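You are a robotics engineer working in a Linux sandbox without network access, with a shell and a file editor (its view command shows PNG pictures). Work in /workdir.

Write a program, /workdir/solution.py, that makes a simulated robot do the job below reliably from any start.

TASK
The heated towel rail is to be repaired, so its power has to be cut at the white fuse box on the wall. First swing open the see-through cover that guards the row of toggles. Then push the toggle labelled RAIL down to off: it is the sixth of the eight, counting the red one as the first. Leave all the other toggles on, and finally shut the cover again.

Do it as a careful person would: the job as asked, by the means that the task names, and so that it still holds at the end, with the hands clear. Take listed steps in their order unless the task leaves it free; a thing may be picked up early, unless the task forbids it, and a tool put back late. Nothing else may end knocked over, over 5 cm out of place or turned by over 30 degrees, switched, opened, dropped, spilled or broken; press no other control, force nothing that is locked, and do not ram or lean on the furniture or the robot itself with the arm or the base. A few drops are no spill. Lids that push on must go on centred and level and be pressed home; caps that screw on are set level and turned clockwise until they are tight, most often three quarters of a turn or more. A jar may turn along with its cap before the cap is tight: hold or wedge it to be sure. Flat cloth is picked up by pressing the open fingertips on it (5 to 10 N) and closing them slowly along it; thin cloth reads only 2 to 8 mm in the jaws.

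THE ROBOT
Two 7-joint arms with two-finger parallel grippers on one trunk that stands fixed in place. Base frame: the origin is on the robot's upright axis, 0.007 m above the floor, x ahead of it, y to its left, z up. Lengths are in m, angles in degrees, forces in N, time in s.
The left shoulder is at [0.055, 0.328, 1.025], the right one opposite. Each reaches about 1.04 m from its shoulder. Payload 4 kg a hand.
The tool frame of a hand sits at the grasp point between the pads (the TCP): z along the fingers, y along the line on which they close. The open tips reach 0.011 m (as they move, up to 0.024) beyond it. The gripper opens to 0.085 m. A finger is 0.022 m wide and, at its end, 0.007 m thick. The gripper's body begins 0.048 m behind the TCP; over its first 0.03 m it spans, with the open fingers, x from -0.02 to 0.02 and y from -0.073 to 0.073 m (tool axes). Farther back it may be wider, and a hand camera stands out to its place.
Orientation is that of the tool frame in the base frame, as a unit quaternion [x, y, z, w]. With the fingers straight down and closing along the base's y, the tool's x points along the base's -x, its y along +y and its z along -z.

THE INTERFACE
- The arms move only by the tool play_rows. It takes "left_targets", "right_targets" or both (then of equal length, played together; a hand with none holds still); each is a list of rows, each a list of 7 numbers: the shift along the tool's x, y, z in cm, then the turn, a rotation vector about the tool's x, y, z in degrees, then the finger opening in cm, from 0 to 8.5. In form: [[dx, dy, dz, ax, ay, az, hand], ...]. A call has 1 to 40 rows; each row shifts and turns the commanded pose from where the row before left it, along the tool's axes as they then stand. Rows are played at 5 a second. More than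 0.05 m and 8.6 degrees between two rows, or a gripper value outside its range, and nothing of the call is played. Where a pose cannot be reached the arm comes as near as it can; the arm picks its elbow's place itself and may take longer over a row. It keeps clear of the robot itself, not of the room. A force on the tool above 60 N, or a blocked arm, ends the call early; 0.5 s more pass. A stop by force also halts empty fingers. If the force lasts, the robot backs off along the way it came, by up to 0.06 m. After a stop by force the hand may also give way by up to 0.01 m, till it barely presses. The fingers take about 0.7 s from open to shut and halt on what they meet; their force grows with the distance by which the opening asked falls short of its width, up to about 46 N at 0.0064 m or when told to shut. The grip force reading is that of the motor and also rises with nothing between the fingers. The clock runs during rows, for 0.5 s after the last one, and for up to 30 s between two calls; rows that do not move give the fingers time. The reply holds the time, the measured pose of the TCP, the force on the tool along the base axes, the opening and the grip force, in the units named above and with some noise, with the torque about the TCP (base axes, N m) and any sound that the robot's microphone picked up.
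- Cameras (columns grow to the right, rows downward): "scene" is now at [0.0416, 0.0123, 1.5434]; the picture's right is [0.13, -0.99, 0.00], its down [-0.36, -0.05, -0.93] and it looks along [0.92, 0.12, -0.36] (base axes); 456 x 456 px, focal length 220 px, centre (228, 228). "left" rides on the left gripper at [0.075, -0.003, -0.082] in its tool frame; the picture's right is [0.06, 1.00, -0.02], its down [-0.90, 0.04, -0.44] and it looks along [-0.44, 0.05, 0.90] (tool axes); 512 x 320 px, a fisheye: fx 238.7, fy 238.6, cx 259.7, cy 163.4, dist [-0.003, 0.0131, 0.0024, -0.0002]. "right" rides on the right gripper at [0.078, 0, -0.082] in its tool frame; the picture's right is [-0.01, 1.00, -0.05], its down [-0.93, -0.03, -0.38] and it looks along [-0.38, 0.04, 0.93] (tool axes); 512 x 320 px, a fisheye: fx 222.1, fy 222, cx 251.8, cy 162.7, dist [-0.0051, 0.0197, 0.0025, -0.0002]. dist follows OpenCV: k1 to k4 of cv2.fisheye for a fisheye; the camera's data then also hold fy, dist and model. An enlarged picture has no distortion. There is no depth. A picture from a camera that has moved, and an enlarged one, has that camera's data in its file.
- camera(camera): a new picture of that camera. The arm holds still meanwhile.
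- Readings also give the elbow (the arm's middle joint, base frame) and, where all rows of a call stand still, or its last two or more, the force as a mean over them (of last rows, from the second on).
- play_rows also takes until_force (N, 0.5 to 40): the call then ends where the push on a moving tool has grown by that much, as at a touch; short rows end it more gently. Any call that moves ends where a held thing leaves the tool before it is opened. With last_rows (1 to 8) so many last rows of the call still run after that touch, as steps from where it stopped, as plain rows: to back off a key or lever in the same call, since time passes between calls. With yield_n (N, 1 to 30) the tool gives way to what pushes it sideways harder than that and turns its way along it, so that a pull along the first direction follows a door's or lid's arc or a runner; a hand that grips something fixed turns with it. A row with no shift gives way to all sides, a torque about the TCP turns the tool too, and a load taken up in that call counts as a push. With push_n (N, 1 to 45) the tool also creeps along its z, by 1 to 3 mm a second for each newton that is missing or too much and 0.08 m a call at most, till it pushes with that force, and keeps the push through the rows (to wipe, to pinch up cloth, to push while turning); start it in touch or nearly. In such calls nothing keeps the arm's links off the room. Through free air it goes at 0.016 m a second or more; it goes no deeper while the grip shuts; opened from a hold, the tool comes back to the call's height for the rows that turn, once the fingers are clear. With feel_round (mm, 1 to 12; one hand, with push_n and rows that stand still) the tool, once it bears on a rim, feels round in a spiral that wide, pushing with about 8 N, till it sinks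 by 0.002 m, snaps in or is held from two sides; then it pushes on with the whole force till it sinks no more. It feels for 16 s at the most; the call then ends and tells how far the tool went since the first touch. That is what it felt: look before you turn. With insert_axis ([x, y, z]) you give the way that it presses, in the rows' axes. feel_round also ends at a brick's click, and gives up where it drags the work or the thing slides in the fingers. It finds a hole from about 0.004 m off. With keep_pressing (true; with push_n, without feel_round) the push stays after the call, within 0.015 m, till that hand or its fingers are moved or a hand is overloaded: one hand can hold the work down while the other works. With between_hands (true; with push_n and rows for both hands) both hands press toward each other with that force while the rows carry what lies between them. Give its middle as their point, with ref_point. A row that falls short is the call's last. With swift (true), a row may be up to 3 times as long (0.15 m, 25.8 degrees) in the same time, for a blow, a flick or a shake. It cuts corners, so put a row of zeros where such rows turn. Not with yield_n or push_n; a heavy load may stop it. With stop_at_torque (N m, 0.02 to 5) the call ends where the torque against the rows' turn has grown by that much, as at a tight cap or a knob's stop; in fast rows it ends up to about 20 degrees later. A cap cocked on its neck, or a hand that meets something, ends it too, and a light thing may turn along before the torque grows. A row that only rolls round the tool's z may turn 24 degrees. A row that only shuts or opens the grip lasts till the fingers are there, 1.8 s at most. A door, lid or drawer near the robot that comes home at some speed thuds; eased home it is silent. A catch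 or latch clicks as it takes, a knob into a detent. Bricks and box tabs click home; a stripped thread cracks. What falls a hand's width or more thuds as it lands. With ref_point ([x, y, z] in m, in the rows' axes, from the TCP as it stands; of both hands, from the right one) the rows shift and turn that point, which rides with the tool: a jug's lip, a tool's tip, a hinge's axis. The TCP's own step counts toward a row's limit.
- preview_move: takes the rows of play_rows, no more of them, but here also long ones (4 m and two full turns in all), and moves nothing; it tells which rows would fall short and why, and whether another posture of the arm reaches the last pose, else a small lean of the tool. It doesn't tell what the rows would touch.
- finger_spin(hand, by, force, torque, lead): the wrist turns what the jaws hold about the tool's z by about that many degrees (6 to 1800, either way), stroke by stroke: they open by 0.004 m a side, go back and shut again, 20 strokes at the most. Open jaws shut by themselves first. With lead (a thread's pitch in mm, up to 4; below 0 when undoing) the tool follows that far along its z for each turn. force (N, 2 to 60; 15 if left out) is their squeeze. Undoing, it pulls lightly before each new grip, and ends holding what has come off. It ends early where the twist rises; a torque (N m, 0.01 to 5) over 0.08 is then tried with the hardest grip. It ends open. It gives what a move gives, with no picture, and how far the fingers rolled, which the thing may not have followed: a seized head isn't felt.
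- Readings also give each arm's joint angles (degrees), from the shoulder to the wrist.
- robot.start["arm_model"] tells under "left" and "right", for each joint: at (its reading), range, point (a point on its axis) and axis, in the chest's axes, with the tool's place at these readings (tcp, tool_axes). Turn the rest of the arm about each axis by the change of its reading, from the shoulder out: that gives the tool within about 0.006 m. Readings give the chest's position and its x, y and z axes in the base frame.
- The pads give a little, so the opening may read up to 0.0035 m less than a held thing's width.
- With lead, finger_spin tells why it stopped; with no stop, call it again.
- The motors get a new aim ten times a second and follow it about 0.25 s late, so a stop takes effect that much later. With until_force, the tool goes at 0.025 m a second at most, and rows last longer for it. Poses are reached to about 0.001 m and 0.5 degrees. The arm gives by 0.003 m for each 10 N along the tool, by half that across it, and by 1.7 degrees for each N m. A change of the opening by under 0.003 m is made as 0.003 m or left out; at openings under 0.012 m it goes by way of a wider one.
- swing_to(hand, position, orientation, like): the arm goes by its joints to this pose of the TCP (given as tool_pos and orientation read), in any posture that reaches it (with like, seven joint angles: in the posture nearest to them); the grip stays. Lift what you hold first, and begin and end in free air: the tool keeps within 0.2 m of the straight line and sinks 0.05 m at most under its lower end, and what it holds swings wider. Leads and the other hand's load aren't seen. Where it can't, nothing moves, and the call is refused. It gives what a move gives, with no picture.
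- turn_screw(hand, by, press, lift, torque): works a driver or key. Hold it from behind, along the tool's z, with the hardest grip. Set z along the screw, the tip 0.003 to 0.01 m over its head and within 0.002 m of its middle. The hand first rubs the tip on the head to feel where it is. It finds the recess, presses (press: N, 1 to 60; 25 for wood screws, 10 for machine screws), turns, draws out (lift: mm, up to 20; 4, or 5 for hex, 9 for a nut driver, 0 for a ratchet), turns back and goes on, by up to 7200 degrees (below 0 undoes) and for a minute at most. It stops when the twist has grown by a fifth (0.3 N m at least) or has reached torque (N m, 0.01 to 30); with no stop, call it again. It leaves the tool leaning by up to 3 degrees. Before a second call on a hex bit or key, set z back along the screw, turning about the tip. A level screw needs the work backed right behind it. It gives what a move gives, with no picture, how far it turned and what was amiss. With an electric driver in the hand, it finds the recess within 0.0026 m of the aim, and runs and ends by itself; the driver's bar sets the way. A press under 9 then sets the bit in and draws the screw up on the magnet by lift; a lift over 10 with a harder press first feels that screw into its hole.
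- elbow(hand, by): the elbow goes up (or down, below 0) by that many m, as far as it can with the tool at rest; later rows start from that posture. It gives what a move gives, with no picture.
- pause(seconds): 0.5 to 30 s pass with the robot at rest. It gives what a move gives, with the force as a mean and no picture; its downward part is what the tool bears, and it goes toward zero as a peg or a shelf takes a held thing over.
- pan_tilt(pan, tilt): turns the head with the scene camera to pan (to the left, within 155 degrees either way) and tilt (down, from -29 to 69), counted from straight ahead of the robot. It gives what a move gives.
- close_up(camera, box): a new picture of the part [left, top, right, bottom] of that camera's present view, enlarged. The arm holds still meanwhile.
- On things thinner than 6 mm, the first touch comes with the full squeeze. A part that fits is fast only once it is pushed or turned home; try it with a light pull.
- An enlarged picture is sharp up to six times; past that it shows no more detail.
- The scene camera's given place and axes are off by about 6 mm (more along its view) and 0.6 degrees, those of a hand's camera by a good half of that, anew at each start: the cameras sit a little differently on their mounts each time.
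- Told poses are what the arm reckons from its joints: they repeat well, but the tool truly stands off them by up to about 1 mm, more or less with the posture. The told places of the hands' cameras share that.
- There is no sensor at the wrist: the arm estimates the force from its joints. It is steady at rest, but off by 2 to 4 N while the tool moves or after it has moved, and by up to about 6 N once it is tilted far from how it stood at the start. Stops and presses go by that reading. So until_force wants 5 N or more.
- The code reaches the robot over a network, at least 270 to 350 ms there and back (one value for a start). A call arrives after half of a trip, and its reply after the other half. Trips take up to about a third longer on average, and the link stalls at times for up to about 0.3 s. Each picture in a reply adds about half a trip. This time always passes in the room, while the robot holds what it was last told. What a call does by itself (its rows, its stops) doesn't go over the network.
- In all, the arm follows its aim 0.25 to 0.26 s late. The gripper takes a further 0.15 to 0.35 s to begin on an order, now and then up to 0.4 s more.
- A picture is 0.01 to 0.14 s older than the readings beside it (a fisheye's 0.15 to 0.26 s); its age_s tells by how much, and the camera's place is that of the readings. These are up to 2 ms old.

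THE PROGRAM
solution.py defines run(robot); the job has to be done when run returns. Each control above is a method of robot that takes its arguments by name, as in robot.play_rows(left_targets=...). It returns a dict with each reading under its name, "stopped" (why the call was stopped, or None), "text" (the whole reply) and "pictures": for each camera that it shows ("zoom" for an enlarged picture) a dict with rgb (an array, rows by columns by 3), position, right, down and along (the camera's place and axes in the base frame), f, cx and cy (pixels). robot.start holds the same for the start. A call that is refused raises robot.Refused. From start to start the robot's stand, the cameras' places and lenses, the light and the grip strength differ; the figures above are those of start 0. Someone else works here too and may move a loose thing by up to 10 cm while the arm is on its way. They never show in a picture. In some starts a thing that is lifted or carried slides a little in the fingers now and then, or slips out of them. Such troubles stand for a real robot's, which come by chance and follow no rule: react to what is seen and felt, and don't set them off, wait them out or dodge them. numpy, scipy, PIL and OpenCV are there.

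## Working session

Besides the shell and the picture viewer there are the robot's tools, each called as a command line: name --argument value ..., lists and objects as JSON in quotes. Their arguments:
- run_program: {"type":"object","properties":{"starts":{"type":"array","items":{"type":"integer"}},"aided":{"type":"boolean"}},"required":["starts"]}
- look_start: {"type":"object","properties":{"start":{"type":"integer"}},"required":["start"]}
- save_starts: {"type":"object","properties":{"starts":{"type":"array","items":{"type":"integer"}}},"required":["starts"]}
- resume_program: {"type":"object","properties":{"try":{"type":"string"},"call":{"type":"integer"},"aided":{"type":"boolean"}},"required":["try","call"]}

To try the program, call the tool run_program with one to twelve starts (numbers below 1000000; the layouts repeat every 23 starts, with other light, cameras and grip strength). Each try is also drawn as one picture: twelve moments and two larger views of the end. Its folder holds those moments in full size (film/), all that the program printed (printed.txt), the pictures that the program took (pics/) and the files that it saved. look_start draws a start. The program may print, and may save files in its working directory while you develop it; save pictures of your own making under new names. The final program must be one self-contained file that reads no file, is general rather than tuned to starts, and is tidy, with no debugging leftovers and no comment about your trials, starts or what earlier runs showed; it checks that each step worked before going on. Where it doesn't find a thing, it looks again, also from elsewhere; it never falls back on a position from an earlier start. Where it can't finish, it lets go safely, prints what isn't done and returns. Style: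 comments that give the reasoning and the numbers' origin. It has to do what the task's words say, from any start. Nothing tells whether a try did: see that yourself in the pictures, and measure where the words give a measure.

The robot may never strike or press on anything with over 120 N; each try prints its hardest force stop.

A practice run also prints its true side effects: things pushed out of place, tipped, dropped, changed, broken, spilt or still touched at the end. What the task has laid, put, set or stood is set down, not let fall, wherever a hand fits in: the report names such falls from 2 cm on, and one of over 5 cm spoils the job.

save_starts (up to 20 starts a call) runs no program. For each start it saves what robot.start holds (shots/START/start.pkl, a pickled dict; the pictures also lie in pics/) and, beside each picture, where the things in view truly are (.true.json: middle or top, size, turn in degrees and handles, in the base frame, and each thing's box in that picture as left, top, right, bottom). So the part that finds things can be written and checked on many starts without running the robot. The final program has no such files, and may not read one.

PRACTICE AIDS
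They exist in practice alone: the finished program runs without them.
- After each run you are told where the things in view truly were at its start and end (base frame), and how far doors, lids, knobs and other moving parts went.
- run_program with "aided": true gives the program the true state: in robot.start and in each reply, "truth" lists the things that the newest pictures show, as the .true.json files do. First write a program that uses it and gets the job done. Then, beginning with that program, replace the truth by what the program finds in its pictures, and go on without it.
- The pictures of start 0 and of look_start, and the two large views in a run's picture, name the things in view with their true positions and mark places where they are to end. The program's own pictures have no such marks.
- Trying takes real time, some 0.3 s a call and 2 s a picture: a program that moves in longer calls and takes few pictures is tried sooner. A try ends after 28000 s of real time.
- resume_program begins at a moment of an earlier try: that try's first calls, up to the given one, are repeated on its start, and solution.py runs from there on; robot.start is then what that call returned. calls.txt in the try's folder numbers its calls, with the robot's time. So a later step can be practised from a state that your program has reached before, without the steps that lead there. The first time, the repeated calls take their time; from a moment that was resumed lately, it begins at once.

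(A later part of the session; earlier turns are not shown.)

run_program --starts '[1001,1002,1003,1004,1005,1006,1007,1008,1009,1010,1011,1012]' --aided false

```text
start 1001: the program ran to its end; ended at 201 s after 111 calls; force stops 0; side effects: none; picture: runs/025_start1001/film.png
truly, at the start (base frame, m): fuse box cover middle [0.879, 0.005, 1.509], turned to 0.0 degrees (shut 0.0, open 110.0); key safe door middle [0.557, -0.311, 1.402], turned to 0.0 degrees (shut 0.0, open 110.0); wind-up torch switch middle [0.594, -0.212, 0.857], slid to 0.0 (shut 0.0, open 0.015); torch crank middle [0.662, -0.279, 0.868], turned to 0.0 degrees (shut 0.0, open 360.0); shoe dryer timer middle [0.515, -0.135, 0.816], turned to 0.0 degrees (shut 0.0, open 180.0); wind-up torch middle [0.628, -0.246, 0.829], turned -135.0 degrees; key safe right wheel middle [0.503, -0.359, 1.539], turned to 0.0 degrees (shut 0.0, open 324.0); key safe middle wheel middle [0.555, -0.307, 1.539], turned to 0.0 degrees (shut 0.0, open 324.0)
truly, at the end (base frame, m): fuse box cover middle [0.879, 0.005, 1.509], turned to -0.0 degrees (shut 0.0, open 110.0); towel rail breaker middle [0.838, -0.055, 1.483], slid to -0.0 (shut 0.0, open 0.015); key safe door middle [0.557, -0.311, 1.402], turned to 0.0 degrees (shut 0.0, open 110.0); torch crank middle [0.662, -0.279, 0.868], turned to 0.0 degrees (shut 0.0, open 360.0); shoe dryer timer middle [0.515, -0.135, 0.816], turned to 0.0 degrees (shut 0.0, open 180.0); wind-up torch middle [0.628, -0.246, 0.829], turned -135.0 degrees; key safe right wheel middle [0.503, -0.359, 1.539], turned to 0.0 degrees (shut 0.0, open 324.0); key safe middle wheel middle [0.555, -0.307, 1.539], turned to 0.0 degrees (shut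 0.0, open 324.0)
truly, parts that move: fuse box cover turns from 0 (shut) to 110 (open) degrees: 0 at the start, 0 to 93.2 on the way, -0 at the end; key safe door turns from 0 (shut) to 110 (open) degrees: 0 at the start, 0 to 0 on the way, 0 at the end; wind-up torch switch slides from 0 (shut) to 15 (open) mm: 0 at the start, 0 to 0 on the way, 0 at the end; torch crank turns from 0 (shut) to 360 (open) degrees: 0 at the start, 0 to 0 on the way, 0 at the end; shoe dryer timer turns from 0 (shut) to 180 (open) degrees: 0 at the start, 0 to 0 on the way, 0 at the end; key safe right wheel turns from 0 (shut) to 324 (open) degrees: 0 at the start, 0 to 0 on the way, 0 at the end; key safe middle wheel turns from 0 (shut) to 324 (open) degrees: 0 at the start, 0 to 0 on the way, 0 at the end; towel rail breaker slides from 0 (shut) to 15 (open) mm: 14.8 at the start, -0 to 14.8 on the way, -0 at the end
Done: RAIL is off and the cover is shut.

start 1002: the program ran to its end; ended at 218 s after 120 calls; force stops 0; side effects: none; picture: runs/025_start1002/film.png
truly, at the start (base frame, m): fuse box cover middle [0.859, -0.086, 1.358], turned to 15.3 degrees (shut 0.0, open 110.0); key safe door middle [0.572, -0.384, 1.263], turned to 0.0 degrees (shut 0.0, open 110.0); key safe middle wheel middle [0.571, -0.38, 1.385], turned to 0.0 degrees (shut 0.0, open 324.0); key safe left wheel middle [0.622, -0.338, 1.385], turned to 0.0 degrees (shut 0.0, open 324.0); shoe dryer timer middle [0.552, -0.223, 0.738], turned to 0.0 degrees (shut 0.0, open 180.0)
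truly, at the end (base frame, m): fuse box cover middle [0.888, -0.133, 1.358], turned to 0.0 degrees (shut 0.0, open 110.0); towel rail breaker middle [0.847, -0.182, 1.335], slid to -0.0 (shut 0.0, open 0.013); key safe door middle [0.572, -0.384, 1.263], turned to 0.0 degrees (shut 0.0, open 110.0); key safe right wheel middle [0.52, -0.422, 1.385], turned to 0.0 degrees (shut 0.0, open 324.0); key safe middle wheel middle [0.571, -0.38, 1.385], turned to 0.0 degrees (shut 0.0, open 324.0); key safe left wheel middle [0.622, -0.338, 1.385], turned to 0.0 degrees (shut 0.0, open 324.0); shoe dryer timer middle [0.552, -0.223, 0.738], turned to 0.0 degrees (shut 0.0, open 180.0)
truly, parts that move: fuse box cover turns from 0 (shut) to 110 (open) degrees: 15.3 at the start, 0 to 94.1 on the way, 0 at the end; key safe door turns from 0 (shut) to 110 (open) degrees: 0 at the start, 0 to 0 on the way, 0 at the end; key safe middle wheel turns from 0 (shut) to 324 (open) degrees: 0 at the start, 0 to 0 on the way, 0 at the end; key safe left wheel turns from 0 (shut) to 324 (open) degrees: 0 at the start, 0 to 0 on the way, 0 at the end; shoe dryer timer turns from 0 (shut) to 180 (open) degrees: 0 at the start, 0 to 0 on the way, 0 at the end; towel rail breaker slides from 0 (shut) to 13 (open) mm: 13.2 at the start, -0 to 13.2 on the way, -0 at the end; laundry breaker slides from 0 (shut) to 13 (open) mm: 13.2 at the start, 13.2 to 13.2 on the way, 13.2 at the end; bench sockets breaker slides from 0 (shut) to 13 (open) mm: 13.2 at the start, 13.2 to 13.2 on the way, 13.2 at the end
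Done: RAIL is off and the cover is shut.

start 1003: the program ran to its end; ended at 336 s after 182 calls; force stops 0; side effects: none; picture: runs/025_start1003/film.png
truly, at the start (base frame, m): fuse box cover middle [0.953, -0.153, 1.482], turned to 0.0 degrees (shut 0.0, open 110.0); key safe door middle [0.632, -0.455, 1.378], turned to 0.0 degrees (shut 0.0, open 110.0); shoe dryer timer middle [0.596, -0.282, 0.807], turned to 0.0 degrees (shut 0.0, open 180.0); wind-up torch switch middle [0.67, -0.359, 0.846], slid to 0.0 (shut 0.0, open 0.014)
truly, at the end (base frame, m): fuse box cover middle [0.953, -0.153, 1.482], turned to -0.0 degrees (shut 0.0, open 110.0); towel rail breaker middle [0.912, -0.211, 1.457], slid to -0.0 (shut 0.0, open 0.014); shoe dryer timer middle [0.596, -0.282, 0.807], turned to 0.0 degrees (shut 0.0, open 180.0); key safe door middle [0.632, -0.455, 1.378], turned to 0.0 degrees (shut 0.0, open 110.0); wind-up torch switch middle [0.67, -0.359, 0.846], slid to 0.0 (shut 0.0, open 0.014); wind-up torch middle [0.703, -0.393, 0.819], turned -136.0 degrees; torch crank middle [0.736, -0.426, 0.857], turned to 0.0 degrees (shut 0.0, open 360.0)
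truly, parts that move: fuse box cover turns from 0 (shut) to 110 (open) degrees: 0 at the start, 0 to 95.5 on the way, -0 at the end; key safe door turns from 0 (shut) to 110 (open) degrees: 0 at the start, 0 to 0 on the way, 0 at the end; shoe dryer timer turns from 0 (shut) to 180 (open) degrees: 0 at the start, 0 to 0 on the way, 0 at the end; wind-up torch switch slides from 0 (shut) to 14 (open) mm: 0 at the start, 0 to 0 on the way, 0 at the end; towel rail breaker slides from 0 (shut) to 14 (open) mm: 14.4 at the start, -0 to 14.4 on the way, -0 at the end; laundry breaker slides from 0 (shut) to 14 (open) mm: 14.4 at the start, 14.4 to 14.4 on the way, 14.4 at the end; bench sockets breaker slides from 0 (shut) to 14 (open) mm: 14.4 at the start, 14.4 to 14.4 on the way, 14.4 at the end; lights breaker slides from 0 (shut) to 14 (open) mm: 14.4 at the start, 14.4 to 14.4 on the way, 14.4 at the end
Done: RAIL is off and the cover is shut.

start 1004: the program ran to its end; ended at 204 s after 105 calls; force stops 0; side effects: none; picture: runs/025_start1004/film.png
truly, at the start (base frame, m): fuse box cover middle [0.801, 0.098, 1.371], turned to 17.4 degrees (shut 0.0, open 110.0); key safe door middle [0.583, -0.259, 1.276], turned to 0.0 degrees (shut 0.0, open 110.0); key safe middle wheel middle [0.581, -0.255, 1.398], turned to 0.0 degrees (shut 0.0, open 324.0); key safe left wheel middle [0.623, -0.203, 1.398], turned to 0.0 degrees (shut 0.0, open 324.0)
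truly, at the end (base frame, m): fuse box cover middle [0.843, 0.052, 1.371], turned to -0.0 degrees (shut 0.0, open 110.0); towel rail breaker middle [0.813, -0.005, 1.348], slid to -0.0 (shut 0.0, open 0.013); key safe door middle [0.583, -0.259, 1.276], turned to 0.0 degrees (shut 0.0, open 110.0); key safe middle wheel middle [0.581, -0.255, 1.398], turned to 0.0 degrees (shut 0.0, open 324.0); key safe left wheel middle [0.623, -0.203, 1.398], turned to 0.0 degrees (shut 0.0, open 324.0)
truly, parts that move: fuse box cover turns from 0 (shut) to 110 (open) degrees: 17.4 at the start, -0 to 94.9 on the way, -0 at the end; key safe door turns from 0 (shut) to 110 (open) degrees: 0 at the start, 0 to 0 on the way, 0 at the end; key safe middle wheel turns from 0 (shut) to 324 (open) degrees: 0 at the start, 0 to 0 on the way, 0 at the end; key safe left wheel turns from 0 (shut) to 324 (open) degrees: 0 at the start, 0 to 0 on the way, 0 at the end; towel rail breaker slides from 0 (shut) to 13 (open) mm: 13.3 at the start, -0 to 13.3 on the way, -0 at the end; laundry breaker slides from 0 (shut) to 13 (open) mm: 13.3 at the start, 13.3 to 13.3 on the way, 13.3 at the end; bench sockets breaker slides from 0 (shut) to 13 (open) mm: 13.3 at the start, 13.3 to 13.3 on the way, 13.3 at the end; store sockets breaker slides from 0 (shut) to 13 (open) mm: 13.3 at the start, 13.3 to 13.3 on the way, 13.3 at the end
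Done: RAIL is off and the cover is shut.

start 1005: the program ran to its end; ended at 195 s after 107 calls; force stops 0; side effects: none; picture: runs/025_start1005/film.png
truly, at the start (base frame, m): fuse box cover middle [0.601, 0.711, 1.542], turned to 0.0 degrees (shut 0.0, open 110.0); shoe dryer timer middle [0.472, 0.339, 0.841], turned to 0.0 degrees (shut 0.0, open 180.0); wind-up torch switch middle [0.583, 0.35, 0.883], slid to 0.0 (shut 0.0, open 0.015); wind-up torch middle [0.632, 0.354, 0.854], turned -85.0 degrees; torch crank middle [0.68, 0.359, 0.894], turned to -0.0 degrees (shut 0.0, open 360.0); key safe door middle [0.636, 0.256, 1.434], turned to 0.0 degrees (shut 0.0, open 110.0)
truly, at the end (base frame, m): fuse box cover middle [0.601, 0.711, 1.542], turned to -0.0 degrees (shut 0.0, open 110.0); towel rail breaker middle [0.621, 0.641, 1.515], slid to -0.0 (shut 0.0, open 0.015); shoe dryer timer middle [0.472, 0.339, 0.841], turned to 0.0 degrees (shut 0.0, open 180.0); wind-up torch switch middle [0.583, 0.35, 0.883], slid to 0.0 (shut 0.0, open 0.015); wind-up torch middle [0.632, 0.354, 0.854], turned -85.0 degrees; torch crank middle [0.68, 0.359, 0.894], turned to -0.0 degrees (shut 0.0, open 360.0); key safe door middle [0.636, 0.256, 1.434], turned to 0.0 degrees (shut 0.0, open 110.0)
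truly, parts that move: fuse box cover turns from 0 (shut) to 110 (open) degrees: 0 at the start, 0 to 89.6 on the way, -0 at the end; shoe dryer timer turns from 0 (shut) to 180 (open) degrees: 0 at the start, 0 to 0 on the way, 0 at the end; wind-up torch switch slides from 0 (shut) to 15 (open) mm: 0 at the start, 0 to 0 on the way, 0 at the end; torch crank turns from 0 (shut) to 360 (open) degrees: -0 at the start, -0 to -0 on the way, -0 at the end; key safe door turns from 0 (shut) to 110 (open) degrees: 0 at the start, 0 to 0 on the way, 0 at the end; towel rail breaker slides from 0 (shut) to 15 (open) mm: 14.9 at the start, -0 to 14.9 on the way, -0 at the end; boiler breaker slides from 0 (shut) to 15 (open) mm: 14.9 at the start, 14.9 to 14.9 on the way, 14.9 at the end; store sockets breaker slides from 0 (shut) to 15 (open) mm: 14.9 at the start, 14.9 to 14.9 on the way, 14.9 at the end
Done: RAIL is off and the cover is shut.

start 1006: the program ran to its end; ended at 209 s after 114 calls; force stops 0; side effects: none; picture: runs/025_start1006/film.png
truly, at the start (base frame, m): fuse box cover middle [0.661, 0.671, 1.52], turned to 0.0 degrees (shut 0.0, open 110.0); boiler filling tap middle [0.649, -0.478, 1.071], turned to -0.0 degrees (shut 0.0, open 90.0); shoe dryer timer middle [0.507, 0.31, 0.821], turned to 0.0 degrees (shut 0.0, open 180.0); wind-up torch switch middle [0.617, 0.313, 0.862], slid to 0.0 (shut 0.0, open 0.015); wind-up torch middle [0.666, 0.314, 0.834], turned -89.0 degrees; key safe door middle [0.663, 0.216, 1.412], turned to 0.0 degrees (shut 0.0, open 110.0); torch crank middle [0.714, 0.315, 0.874], turned to -0.0 degrees (shut 0.0, open 360.0)
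truly, at the end (base frame, m): fuse box cover middle [0.661, 0.671, 1.52], turned to -0.0 degrees (shut 0.0, open 110.0); towel rail breaker middle [0.676, 0.599, 1.493], slid to -0.0 (shut 0.0, open 0.015); boiler filling tap middle [0.649, -0.478, 1.071], turned to -0.0 degrees (shut 0.0, open 90.0); shoe dryer timer middle [0.507, 0.31, 0.821], turned to 0.0 degrees (shut 0.0, open 180.0); wind-up torch switch middle [0.617, 0.313, 0.862], slid to 0.0 (shut 0.0, open 0.015); wind-up torch middle [0.666, 0.314, 0.834], turned -89.0 degrees; key safe door middle [0.663, 0.216, 1.412], turned to 0.0 degrees (shut 0.0, open 110.0); torch crank middle [0.714, 0.315, 0.874], turned to -0.0 degrees (shut 0.0, open 360.0)
truly, parts that move: fuse box cover turns from 0 (shut) to 110 (open) degrees: 0 at the start, 0 to 92.2 on the way, -0 at the end; boiler filling tap turns from 0 (shut) to 90 (open) degrees: -0 at the start, -0 to -0 on the way, -0 at the end; shoe dryer timer turns from 0 (shut) to 180 (open) degrees: 0 at the start, 0 to 0 on the way, 0 at the end; wind-up torch switch slides from 0 (shut) to 15 (open) mm: 0 at the start, 0 to 0 on the way, 0 at the end; key safe door turns from 0 (shut) to 110 (open) degrees: 0 at the start, 0 to 0 on the way, 0 at the end; torch crank turns from 0 (shut) to 360 (open) degrees: -0 at the start, -0 to -0 on the way, -0 at the end; towel rail breaker slides from 0 (shut) to 15 (open) mm: 14.9 at the start, -0 to 14.9 on the way, -0 at the end; boiler breaker slides from 0 (shut) to 15 (open) mm: 14.9 at the start, 14.9 to 14.9 on the way, 14.9 at the end
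Done: RAIL is off and the cover is shut.

start 1007: the program ran to its end; ended at 234 s after 119 calls; force stops 0; side effects: none; picture: runs/025_start1007/film.png
truly, at the start (base frame, m): fuse box cover middle [0.763, -0.159, 1.353], turned to 16.4 degrees (shut 0.0, open 110.0); key safe door middle [0.517, -0.492, 1.258], turned to 0.0 degrees (shut 0.0, open 110.0); wind-up torch switch middle [0.549, -0.403, 0.771], slid to 0.0 (shut 0.0, open 0.013); shoe dryer timer middle [0.477, -0.335, 0.734], turned to 0.0 degrees (shut 0.0, open 180.0); torch crank middle [0.611, -0.462, 0.781], turned to 0.0 degrees (shut 0.0, open 360.0); wind-up torch middle [0.58, -0.433, 0.745], turned -133.0 degrees
truly, at the end (base frame, m): fuse box cover middle [0.799, -0.205, 1.353], turned to -0.0 degrees (shut 0.0, open 110.0); towel rail breaker middle [0.764, -0.259, 1.329], slid to -0.0 (shut 0.0, open 0.013); key safe door middle [0.517, -0.492, 1.258], turned to 0.0 degrees (shut 0.0, open 110.0); key safe left wheel middle [0.561, -0.44, 1.379], turned to 0.0 degrees (shut 0.0, open 324.0); boiler breaker middle [0.702, -0.325, 1.342], slid to 0.0132 (shut 0.0, open 0.013); shoe dryer timer middle [0.477, -0.335, 0.734], turned to 0.0 degrees (shut 0.0, open 180.0); store sockets breaker middle [0.733, -0.292, 1.342], slid to 0.0132 (shut 0.0, open 0.013); torch crank middle [0.611, -0.462, 0.781], turned to 0.0 degrees (shut 0.0, open 360.0); wind-up torch middle [0.58, -0.433, 0.745], turned -133.0 degrees
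truly, parts that move: fuse box cover turns from 0 (shut) to 110 (open) degrees: 16.4 at the start, -0 to 95.4 on the way, -0 at the end; key safe door turns from 0 (shut) to 110 (open) degrees: 0 at the start, 0 to 0 on the way, 0 at the end; wind-up torch switch slides from 0 (shut) to 13 (open) mm: 0 at the start, 0 to 0 on the way, 0 at the end; shoe dryer timer turns from 0 (shut) to 180 (open) degrees: 0 at the start, 0 to 0 on the way, 0 at the end; torch crank turns from 0 (shut) to 360 (open) degrees: 0 at the start, 0 to 0 on the way, 0 at the end; towel rail breaker slides from 0 (shut) to 13 (open) mm: 13.2 at the start, -0 to 13.2 on the way, -0 at the end; boiler breaker slides from 0 (shut) to 13 (open) mm: 13.2 at the start, 13.2 to 13.2 on the way, 13.2 at the end; store sockets breaker slides from 0 (shut) to 13 (open) mm: 13.2 at the start, 13.2 to 13.2 on the way, 13.2 at the end
Done: RAIL is off and the cover is shut.

start 1008: the program ran to its end; ended at 351 s after 190 calls; force stops 0; side effects: none; picture: runs/025_start1008/film.png
truly, at the start (base frame, m): fuse box cover middle [0.944, -0.136, 1.482], turned to 0.0 degrees (shut 0.0, open 110.0); key safe door middle [0.604, -0.413, 1.378], turned to 0.0 degrees (shut 0.0, open 110.0); wind-up torch switch middle [0.648, -0.32, 0.848], slid to 0.0 (shut 0.0, open 0.014); shoe dryer timer middle [0.58, -0.238, 0.808], turned to 0.0 degrees (shut 0.0, open 180.0); torch crank middle [0.709, -0.391, 0.859], turned to 0.0 degrees (shut 0.0, open 360.0); wind-up torch middle [0.679, -0.356, 0.82], turned -140.0 degrees; key safe right wheel middle [0.547, -0.455, 1.511], turned to 0.0 degrees (shut 0.0, open 324.0)
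truly, at the end (base frame, m): fuse box cover middle [0.944, -0.136, 1.482], turned to -0.0 degrees (shut 0.0, open 110.0); towel rail breaker middle [0.899, -0.19, 1.456], slid to -0.0 (shut 0.0, open 0.014); key safe door middle [0.604, -0.413, 1.378], turned to 0.0 degrees (shut 0.0, open 110.0); shoe dryer timer middle [0.58, -0.238, 0.808], turned to 0.0 degrees (shut 0.0, open 180.0); wind-up torch switch middle [0.648, -0.32, 0.848], slid to 0.0 (shut 0.0, open 0.014); wind-up torch middle [0.679, -0.356, 0.82], turned -140.0 degrees; torch crank middle [0.709, -0.391, 0.859], turned to 0.0 degrees (shut 0.0, open 360.0)
truly, parts that move: fuse box cover turns from 0 (shut) to 110 (open) degrees: 0 at the start, 0 to 91.7 on the way, -0 at the end; key safe door turns from 0 (shut) to 110 (open) degrees: 0 at the start, 0 to 0 on the way, 0 at the end; wind-up torch switch slides from 0 (shut) to 14 (open) mm: 0 at the start, 0 to 0 on the way, 0 at the end; shoe dryer timer turns from 0 (shut) to 180 (open) degrees: 0 at the start, 0 to 0 on the way, 0 at the end; torch crank turns from 0 (shut) to 360 (open) degrees: 0 at the start, 0 to 0 on the way, 0 at the end; key safe right wheel turns from 0 (shut) to 324 (open) degrees: 0 at the start, 0 to 0 on the way, 0 at the end; towel rail breaker slides from 0 (shut) to 14 (open) mm: 14.4 at the start, -0 to 14.4 on the way, -0 at the end; laundry breaker slides from 0 (shut) to 14 (open) mm: 14.4 at the start, 14.4 to 14.4 on the way, 14.4 at the end
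Done: RAIL is off and the cover is shut.

start 1009: the program ran to its end; ended at 184 s after 102 calls; force stops 0; side effects: none; picture: runs/025_start1009/film.png
truly, at the start (base frame, m): fuse box cover middle [0.835, 0.085, 1.475], turned to 15.1 degrees (shut 0.0, open 110.0); key safe door middle [0.576, -0.283, 1.371], turned to 0.0 degrees (shut 0.0, open 110.0); key safe right wheel middle [0.526, -0.333, 1.504], turned to 0.0 degrees (shut 0.0, open 324.0); torch crank middle [0.677, -0.247, 0.849], turned to -0.0 degrees (shut 0.0, open 360.0); shoe dryer timer middle [0.527, -0.113, 0.798], turned to 0.0 degrees (shut 0.0, open 180.0); key safe middle wheel middle [0.574, -0.279, 1.504], turned to 0.0 degrees (shut 0.0, open 324.0); wind-up torch middle [0.642, -0.216, 0.81], turned -132.0 degrees
truly, at the end (base frame, m): fuse box cover middle [0.874, 0.041, 1.475], turned to -0.0 degrees (shut 0.0, open 110.0); towel rail breaker middle [0.838, -0.019, 1.449], slid to -0.0 (shut 0.0, open 0.014); key safe door middle [0.576, -0.283, 1.371], turned to 0.0 degrees (shut 0.0, open 110.0); key safe right wheel middle [0.526, -0.333, 1.504], turned to 0.0 degrees (shut 0.0, open 324.0); torch crank middle [0.677, -0.247, 0.849], turned to -0.0 degrees (shut 0.0, open 360.0); shoe dryer timer middle [0.527, -0.113, 0.798], turned to 0.0 degrees (shut 0.0, open 180.0); key safe middle wheel middle [0.574, -0.279, 1.504], turned to 0.0 degrees (shut 0.0, open 324.0); wind-up torch middle [0.642, -0.216, 0.81], turned -132.0 degrees
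truly, parts that move: fuse box cover turns from 0 (shut) to 110 (open) degrees: 15.1 at the start, 0 to 95.2 on the way, -0 at the end; key safe door turns from 0 (shut) to 110 (open) degrees: 0 at the start, 0 to 0 on the way, 0 at the end; key safe right wheel turns from 0 (shut) to 324 (open) degrees: 0 at the start, 0 to 0 on the way, 0 at the end; torch crank turns from 0 (shut) to 360 (open) degrees: -0 at the start, -0 to -0 on the way, -0 at the end; shoe dryer timer turns from 0 (shut) to 180 (open) degrees: 0 at the start, 0 to 0 on the way, 0 at the end; key safe middle wheel turns from 0 (shut) to 324 (open) degrees: 0 at the start, 0 to 0 on the way, 0 at the end; laundry breaker slides from 0 (shut) to 14 (open) mm: 14.4 at the start, 14.4 to 14.4 on the way, 14.4 at the end; store sockets breaker slides from 0 (shut) to 14 (open) mm: 14.4 at the start, 14.4 to 14.4 on the way, 14.4 at the end
Done: RAIL is off and the cover is shut.

start 1010: the program ran to its end; ended at 305 s after 178 calls; force stops 0; side effects: none; picture: runs/025_start1010/film.png
truly, at the start (base frame, m): fuse box cover middle [0.92, -0.113, 1.497], turned to 10.0 degrees (shut 0.0, open 110.0); key safe door middle [0.596, -0.422, 1.392], turned to 0.0 degrees (shut 0.0, open 110.0); shoe dryer timer middle [0.573, -0.246, 0.816], turned to 0.0 degrees (shut 0.0, open 180.0); wind-up torch switch middle [0.642, -0.329, 0.856], slid to 0.0 (shut 0.0, open 0.015); wind-up torch middle [0.673, -0.366, 0.828], turned -140.0 degrees; torch crank middle [0.703, -0.402, 0.867], turned to -0.0 degrees (shut 0.0, open 360.0); key safe right wheel middle [0.539, -0.464, 1.526], turned to 0.0 degrees (shut 0.0, open 324.0)
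truly, at the end (base frame, m): fuse box cover middle [0.942, -0.145, 1.497], turned to -0.0 degrees (shut 0.0, open 110.0); towel rail breaker middle [0.897, -0.2, 1.471], slid to -0.0 (shut 0.0, open 0.015); key safe door middle [0.596, -0.422, 1.392], turned to 0.0 degrees (shut 0.0, open 110.0); shoe dryer timer middle [0.573, -0.246, 0.816], turned to 0.0 degrees (shut 0.0, open 180.0); wind-up torch switch middle [0.642, -0.329, 0.856], slid to 0.0 (shut 0.0, open 0.015); wind-up torch middle [0.673, -0.366, 0.828], turned -140.0 degrees; torch crank middle [0.703, -0.402, 0.867], turned to -0.0 degrees (shut 0.0, open 360.0)
truly, parts that move: fuse box cover turns from 0 (shut) to 110 (open) degrees: 10 at the start, -0 to 89.9 on the way, -0 at the end; key safe door turns from 0 (shut) to 110 (open) degrees: 0 at the start, 0 to 0 on the way, 0 at the end; shoe dryer timer turns from 0 (shut) to 180 (open) degrees: 0 at the start, 0 to 0 on the way, 0 at the end; wind-up torch switch slides from 0 (shut) to 15 (open) mm: 0 at the start, 0 to 0 on the way, 0 at the end; torch crank turns from 0 (shut) to 360 (open) degrees: -0 at the start, -0 to -0 on the way, -0 at the end; key safe right wheel turns from 0 (shut) to 324 (open) degrees: 0 at the start, 0 to 0 on the way, 0 at the end; towel rail breaker slides from 0 (shut) to 15 (open) mm: 14.5 at the start, -0 to 14.5 on the way, -0 at the end; laundry breaker slides from 0 (shut) to 15 (open) mm: 14.5 at the start, 14.5 to 14.5 on the way, 14.5 at the end
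Done: RAIL is off and the cover is shut.

start 1011: the program ran to its end; ended at 403 s after 251 calls; force stops 0; side effects: none; picture: runs/025_start1011/film.png
truly, at the start (base frame, m): fuse box cover middle [0.826, 0.095, 1.499], turned to 16.8 degrees (shut 0.0, open 110.0); key safe door middle [0.567, -0.283, 1.393], turned to 0.0 degrees (shut 0.0, open 110.0); wind-up torch switch middle [0.599, -0.183, 0.855], slid to 0.0 (shut 0.0, open 0.015); torch crank middle [0.67, -0.246, 0.866], turned to -0.0 degrees (shut 0.0, open 360.0); shoe dryer timer middle [0.517, -0.111, 0.814], turned to 0.0 degrees (shut 0.0, open 180.0); wind-up torch middle [0.635, -0.215, 0.827], turned -132.0 degrees; key safe middle wheel middle [0.565, -0.279, 1.528], turned to 0.0 degrees (shut 0.0, open 324.0)
truly, at the end (base frame, m): fuse box cover middle [0.869, 0.045, 1.499], turned to -0.0 degrees (shut 0.0, open 110.0); towel rail breaker middle [0.832, -0.016, 1.473], slid to -0.0 (shut 0.0, open 0.015); torch crank middle [0.67, -0.246, 0.866], turned to -0.0 degrees (shut 0.0, open 360.0); shoe dryer timer middle [0.517, -0.111, 0.814], turned to 0.0 degrees (shut 0.0, open 180.0); wind-up torch middle [0.635, -0.215, 0.827], turned -132.0 degrees
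truly, parts that move: fuse box cover turns from 0 (shut) to 110 (open) degrees: 16.8 at the start, -0 to 95.5 on the way, -0 at the end; key safe door turns from 0 (shut) to 110 (open) degrees: 0 at the start, 0 to 0 on the way, 0 at the end; wind-up torch switch slides from 0 (shut) to 15 (open) mm: 0 at the start, 0 to 0 on the way, 0 at the end; torch crank turns from 0 (shut) to 360 (open) degrees: -0 at the start, -0 to -0 on the way, -0 at the end; shoe dryer timer turns from 0 (shut) to 180 (open) degrees: 0 at the start, 0 to 0 on the way, 0 at the end; key safe middle wheel turns from 0 (shut) to 324 (open) degrees: 0 at the start, 0 to 0 on the way, 0 at the end; towel rail breaker slides from 0 (shut) to 15 (open) mm: 14.6 at the start, -0 to 14.6 on the way, -0 at the end; laundry breaker slides from 0 (shut) to 15 (open) mm: 14.6 at the start, 14.6 to 14.6 on the way, 14.6 at the end
Stopped: the cover stays open by 24 degrees. Not done: shut the cover.

start 1012: the program ran to its end; ended at 188 s after 107 calls; force stops 0; side effects: none; picture: runs/025_start1012/film.png
truly, at the start (base frame, m): fuse box cover middle [0.865, 0.08, 1.375], turned to 14.5 degrees (shut 0.0, open 110.0); key safe door middle [0.636, -0.271, 1.278], turned to 0.0 degrees (shut 0.0, open 110.0); key safe right wheel middle [0.59, -0.319, 1.402], turned to 0.0 degrees (shut 0.0, open 324.0); key safe middle wheel middle [0.633, -0.267, 1.402], turned to 0.0 degrees (shut 0.0, open 324.0); key safe left wheel middle [0.676, -0.215, 1.402], turned to 0.0 degrees (shut 0.0, open 324.0)
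truly, at the end (base frame, m): fuse box cover middle [0.902, 0.042, 1.375], turned to -0.0 degrees (shut 0.0, open 110.0); towel rail breaker middle [0.87, -0.016, 1.351], slid to -0.0 (shut 0.0, open 0.013); key safe door middle [0.636, -0.271, 1.278], turned to 0.0 degrees (shut 0.0, open 110.0); key safe right wheel middle [0.59, -0.319, 1.402], turned to 0.0 degrees (shut 0.0, open 324.0); key safe middle wheel middle [0.633, -0.267, 1.402], turned to 0.0 degrees (shut 0.0, open 324.0); key safe left wheel middle [0.676, -0.215, 1.402], turned to 0.0 degrees (shut 0.0, open 324.0)
truly, parts that move: fuse box cover turns from 0 (shut) to 110 (open) degrees: 14.5 at the start, -0 to 94.6 on the way, -0 at the end; key safe door turns from 0 (shut) to 110 (open) degrees: 0 at the start, 0 to 0 on the way, 0 at the end; key safe right wheel turns from 0 (shut) to 324 (open) degrees: 0 at the start, 0 to 0 on the way, 0 at the end; key safe middle wheel turns from 0 (shut) to 324 (open) degrees: 0 at the start, 0 to 0 on the way, 0 at the end; key safe left wheel turns from 0 (shut) to 324 (open) degrees: 0 at the start, 0 to 0 on the way, 0 at the end; towel rail breaker slides from 0 (shut) to 13 (open) mm: 13.5 at the start, -0 to 13.5 on the way, -0 at the end; laundry breaker slides from 0 (shut) to 13 (open) mm: 13.5 at the start, 13.5 to 13.5 on the way, 13.5 at the end; bench sockets breaker slides from 0 (shut) to 13 (open) mm: 13.5 at the start, 13.5 to 13.5 on the way, 13.5 at the end
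Done: RAIL is off and the cover is shut.
```

View /workdir/runs/025_start1011/film.png

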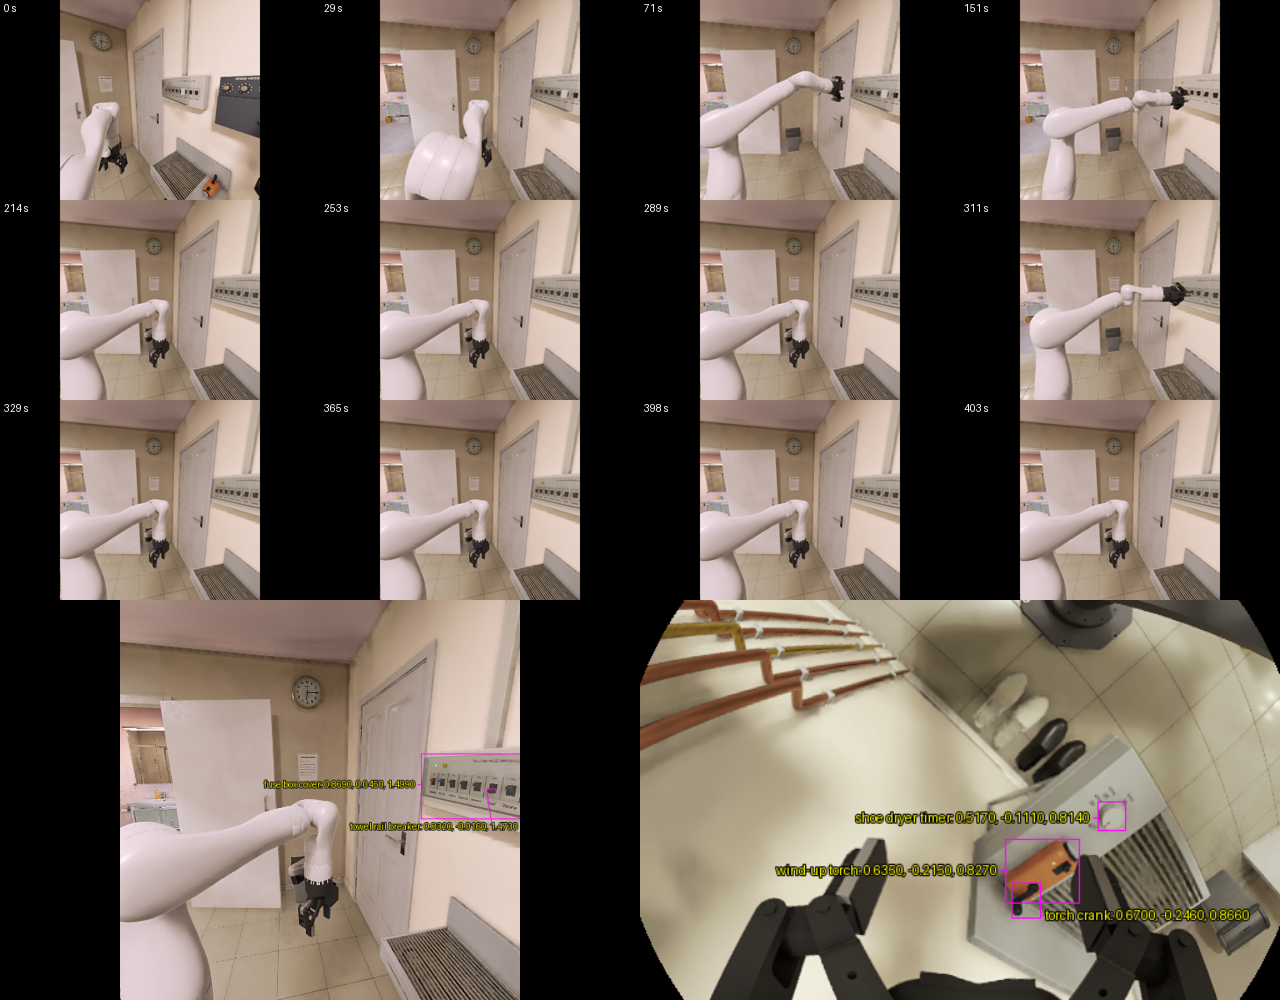

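```bash
cd /workdir && ls runs/025_start1011 && ls runs/025_start1011/pics | grep -v json | tr '\n' ' ' && cut -c1-170 runs/025_start1011/calls.txt | sed -n 70,260p
```

```text
calls.txt
film
film.png
pics
printed.txt
solution.py
000_left.png 000_right.png 000_scene.png 001_scene.png 002_zoom.png 003_scene.png 004_zoom.png 005_zoom.png 006_scene.png 007_zoom.png 008_zoom.png 009_zoom.png 010_zoom.png 011_zoom.png 013_zoom.png 014_zoom.png 015_zoom.png 016_zoom.png 017_zoom.png 019_zoom.png 020_zoom.png 021_zoom.png 022_zoom.png 025_scene.png 026_zoom.png 027_zoom.png 028_zoom.png 029_zoom.png 030_zoom.png 032_zoom.png 033_zoom.png 034_zoom.png 035_zoom.png 037_zoom.png 038_scene.png 039_zoom.png 040_scene.png 041_zoom.png 052_left.png 053_zoom.png 057_left.png 058_zoom.png 063_left.png 064_zoom.png 069_left.png 070_zoom.png 104_scene.png 105_zoom.png 124_scene.png 125_zoom.png 133_left.png 134_zoom.png 152_scene.png 153_zoom.png 154_scene.png 155_zoom.png 156_scene.png 157_zoom.png 158_scene.png 159_zoom.png 160_scene.png 161_zoom.png 177_scene.png 178_zoom.png 179_scene.png 180_zoom.png 181_scene.png 182_zoom.png 183_scene.png 184_zoom.png 185_scene.png 186_zoom.png 203_scene.png 204_zoom.png 205_scene.png 206_zoom.png 207_scene.png 208_zoom.png 209_scene.png 210_zoom.png 211_scene.png 212_zoom.png 227_scene.png 228_zoom.png 229_scene.png 230_zoom.png 231_scene.png 232_zoom.png 233_scene.png 234_zoom.png 235_scene.png 236_zoom.png 251_scene.png 252_zoom.png 253_scene.png 254_zoom.png 255_scene.png 256_zoom.png 257_scene.png 258_zoom.png 259_scene.png 260_zoom.png 275_scene.png 276_zoom.png 277_scene.png 278_zoom.png 279_scene.png 280_zoom.png 281_scene.png 282_zoom.png 283_scene.png 284_zoom.png 70 95.1 s play_rows
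71 98.5 s play_rows
72 99.5 s play_rows
73 101.1 s play_rows
74 102.9 s play_rows
75 106.0 s play_rows
76 109.1 s play_rows
77 112.7 s play_rows
78 113.7 s play_rows
79 115.4 s play_rows
80 119.0 s play_rows
81 121.3 s play_rows
82 122.9 s play_rows
83 124.5 s play_rows
84 126.3 s play_rows
85 127.9 s play_rows
86 128.2 s camera
87 128.7 s close_up
88 132.2 s play_rows
89 133.9 s play_rows
90 135.5 s play_rows
91 137.3 s play_rows
92 138.9 s play_rows
93 141.2 s play_rows
94 143.6 s play_rows
95 147.6 s play_rows
96 151.4 s play_rows
97 153.5 s play_rows
98 155.1 s play_rows
99 156.6 s play_rows
100 158.8 s play_rows
101 160.4 s play_rows
102 160.7 s camera
103 161.2 s close_up
104 166.1 s play_rows
105 167.7 s play_rows
106 169.3 s play_rows
107 171.0 s play_rows
108 172.7 s play_rows
109 175.3 s play_rows
110 175.6 s camera
111 176.1 s close_up
112 179.9 s play_rows
113 182.2 s play_rows
114 185.8 s play_rows
115 188.9 s play_rows
116 191.9 s play_rows
117 195.0 s play_rows
118 198.5 s play_rows
119 200.1 s play_rows
120 203.7 s play_rows
121 206.6 s play_rows
122 208.2 s play_rows
123 209.8 s play_rows
124 211.3 s play_rows
125 212.9 s play_rows
126 213.2 s camera
127 213.7 s close_up
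128 214.2 s camera
129 214.7 s close_up
130 215.7 s camera
131 216.2 s close_up
132 217.3 s camera
133 217.8 s close_up
134 218.8 s camera
135 219.3 s close_up
136 223.8 s play_rows
137 225.8 s play_rows
138 227.5 s play_rows
139 229.1 s play_rows
140 231.7 s play_rows
141 235.1 s play_rows
142 237.1 s play_rows
143 239.3 s play_rows
144 243.7 s play_rows
145 245.7 s play_rows
146 247.3 s play_rows
147 248.9 s play_rows
148 250.5 s play_rows
149 250.8 s camera
150 251.3 s close_up
151 252.0 s camera
152 252.4 s close_up
153 253.4 s camera
154 253.9 s close_up
155 255.0 s camera
156 255.5 s close_up
157 256.5 s camera
158 257.0 s close_up
159 260.9 s play_rows
160 262.5 s play_rows
161 264.1 s play_rows
162 265.7 s play_rows
163 268.3 s play_rows
164 271.9 s play_rows
165 272.9 s play_rows
166 274.7 s play_rows
167 276.7 s play_rows
168 280.3 s play_rows
169 283.1 s play_rows
170 284.7 s play_rows
171 286.3 s play_rows
172 287.9 s play_rows
173 288.2 s camera
174 288.7 s close_up
175 289.4 s camera
176 289.9 s close_up
177 290.8 s camera
178 291.3 s close_up
179 292.4 s camera
180 292.9 s close_up
181 293.9 s camera
182 294.4 s close_up
183 298.9 s play_rows
184 300.5 s play_rows
185 302.1 s play_rows
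186 303.8 s play_rows
187 305.6 s play_rows
188 309.1 s play_rows
189 311.1 s play_rows
190 312.9 s play_rows
191 316.7 s play_rows
192 318.7 s play_rows
193 321.1 s play_rows
194 322.7 s play_rows
195 324.3 s play_rows
196 324.6 s camera
197 325.1 s close_up
198 325.8 s camera
199 326.2 s close_up
200 327.2 s camera
201 327.7 s close_up
202 328.8 s camera
203 329.2 s close_up
204 330.3 s camera
205 330.8 s close_up
206 334.6 s play_rows
207 336.2 s play_rows
208 338.0 s play_rows
209 339.6 s play_rows
210 342.2 s play_rows
211 345.8 s play_rows
212 347.8 s play_rows
213 349.6 s play_rows
214 353.2 s play_rows
215 356.0 s play_rows
216 357.6 s play_rows
217 359.2 s play_rows
218 360.8 s play_rows
219 361.1 s camera
220 361.6 s close_up
221 362.3 s camera
222 362.7 s close_up
223 363.7 s camera
224 364.2 s close_up
225 365.3 s camera
226 365.8 s close_up
227 366.8 s camera
228 367.3 s close_up
229 371.3 s play_rows
230 373.1 s play_rows
231 374.9 s play_rows
232 376.6 s play_rows
233 378.6 s play_rows
234 382.0 s play_rows
235 383.8 s play_rows
236 385.6 s play_rows
237 389.2 s play_rows
238 391.4 s play_rows
239 393.1 s play_rows
240 394.8 s play_rows
241 396.4 s play_rows
242 396.7 s camera
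243 397.2 s close_up
244 397.9 s camera
245 398.4 s close_up
246 399.4 s camera
247 399.8 s close_up
248 401.0 s camera
249 401.4 s close_up
250 402.5 s camera
251 403.0 s close_up
```

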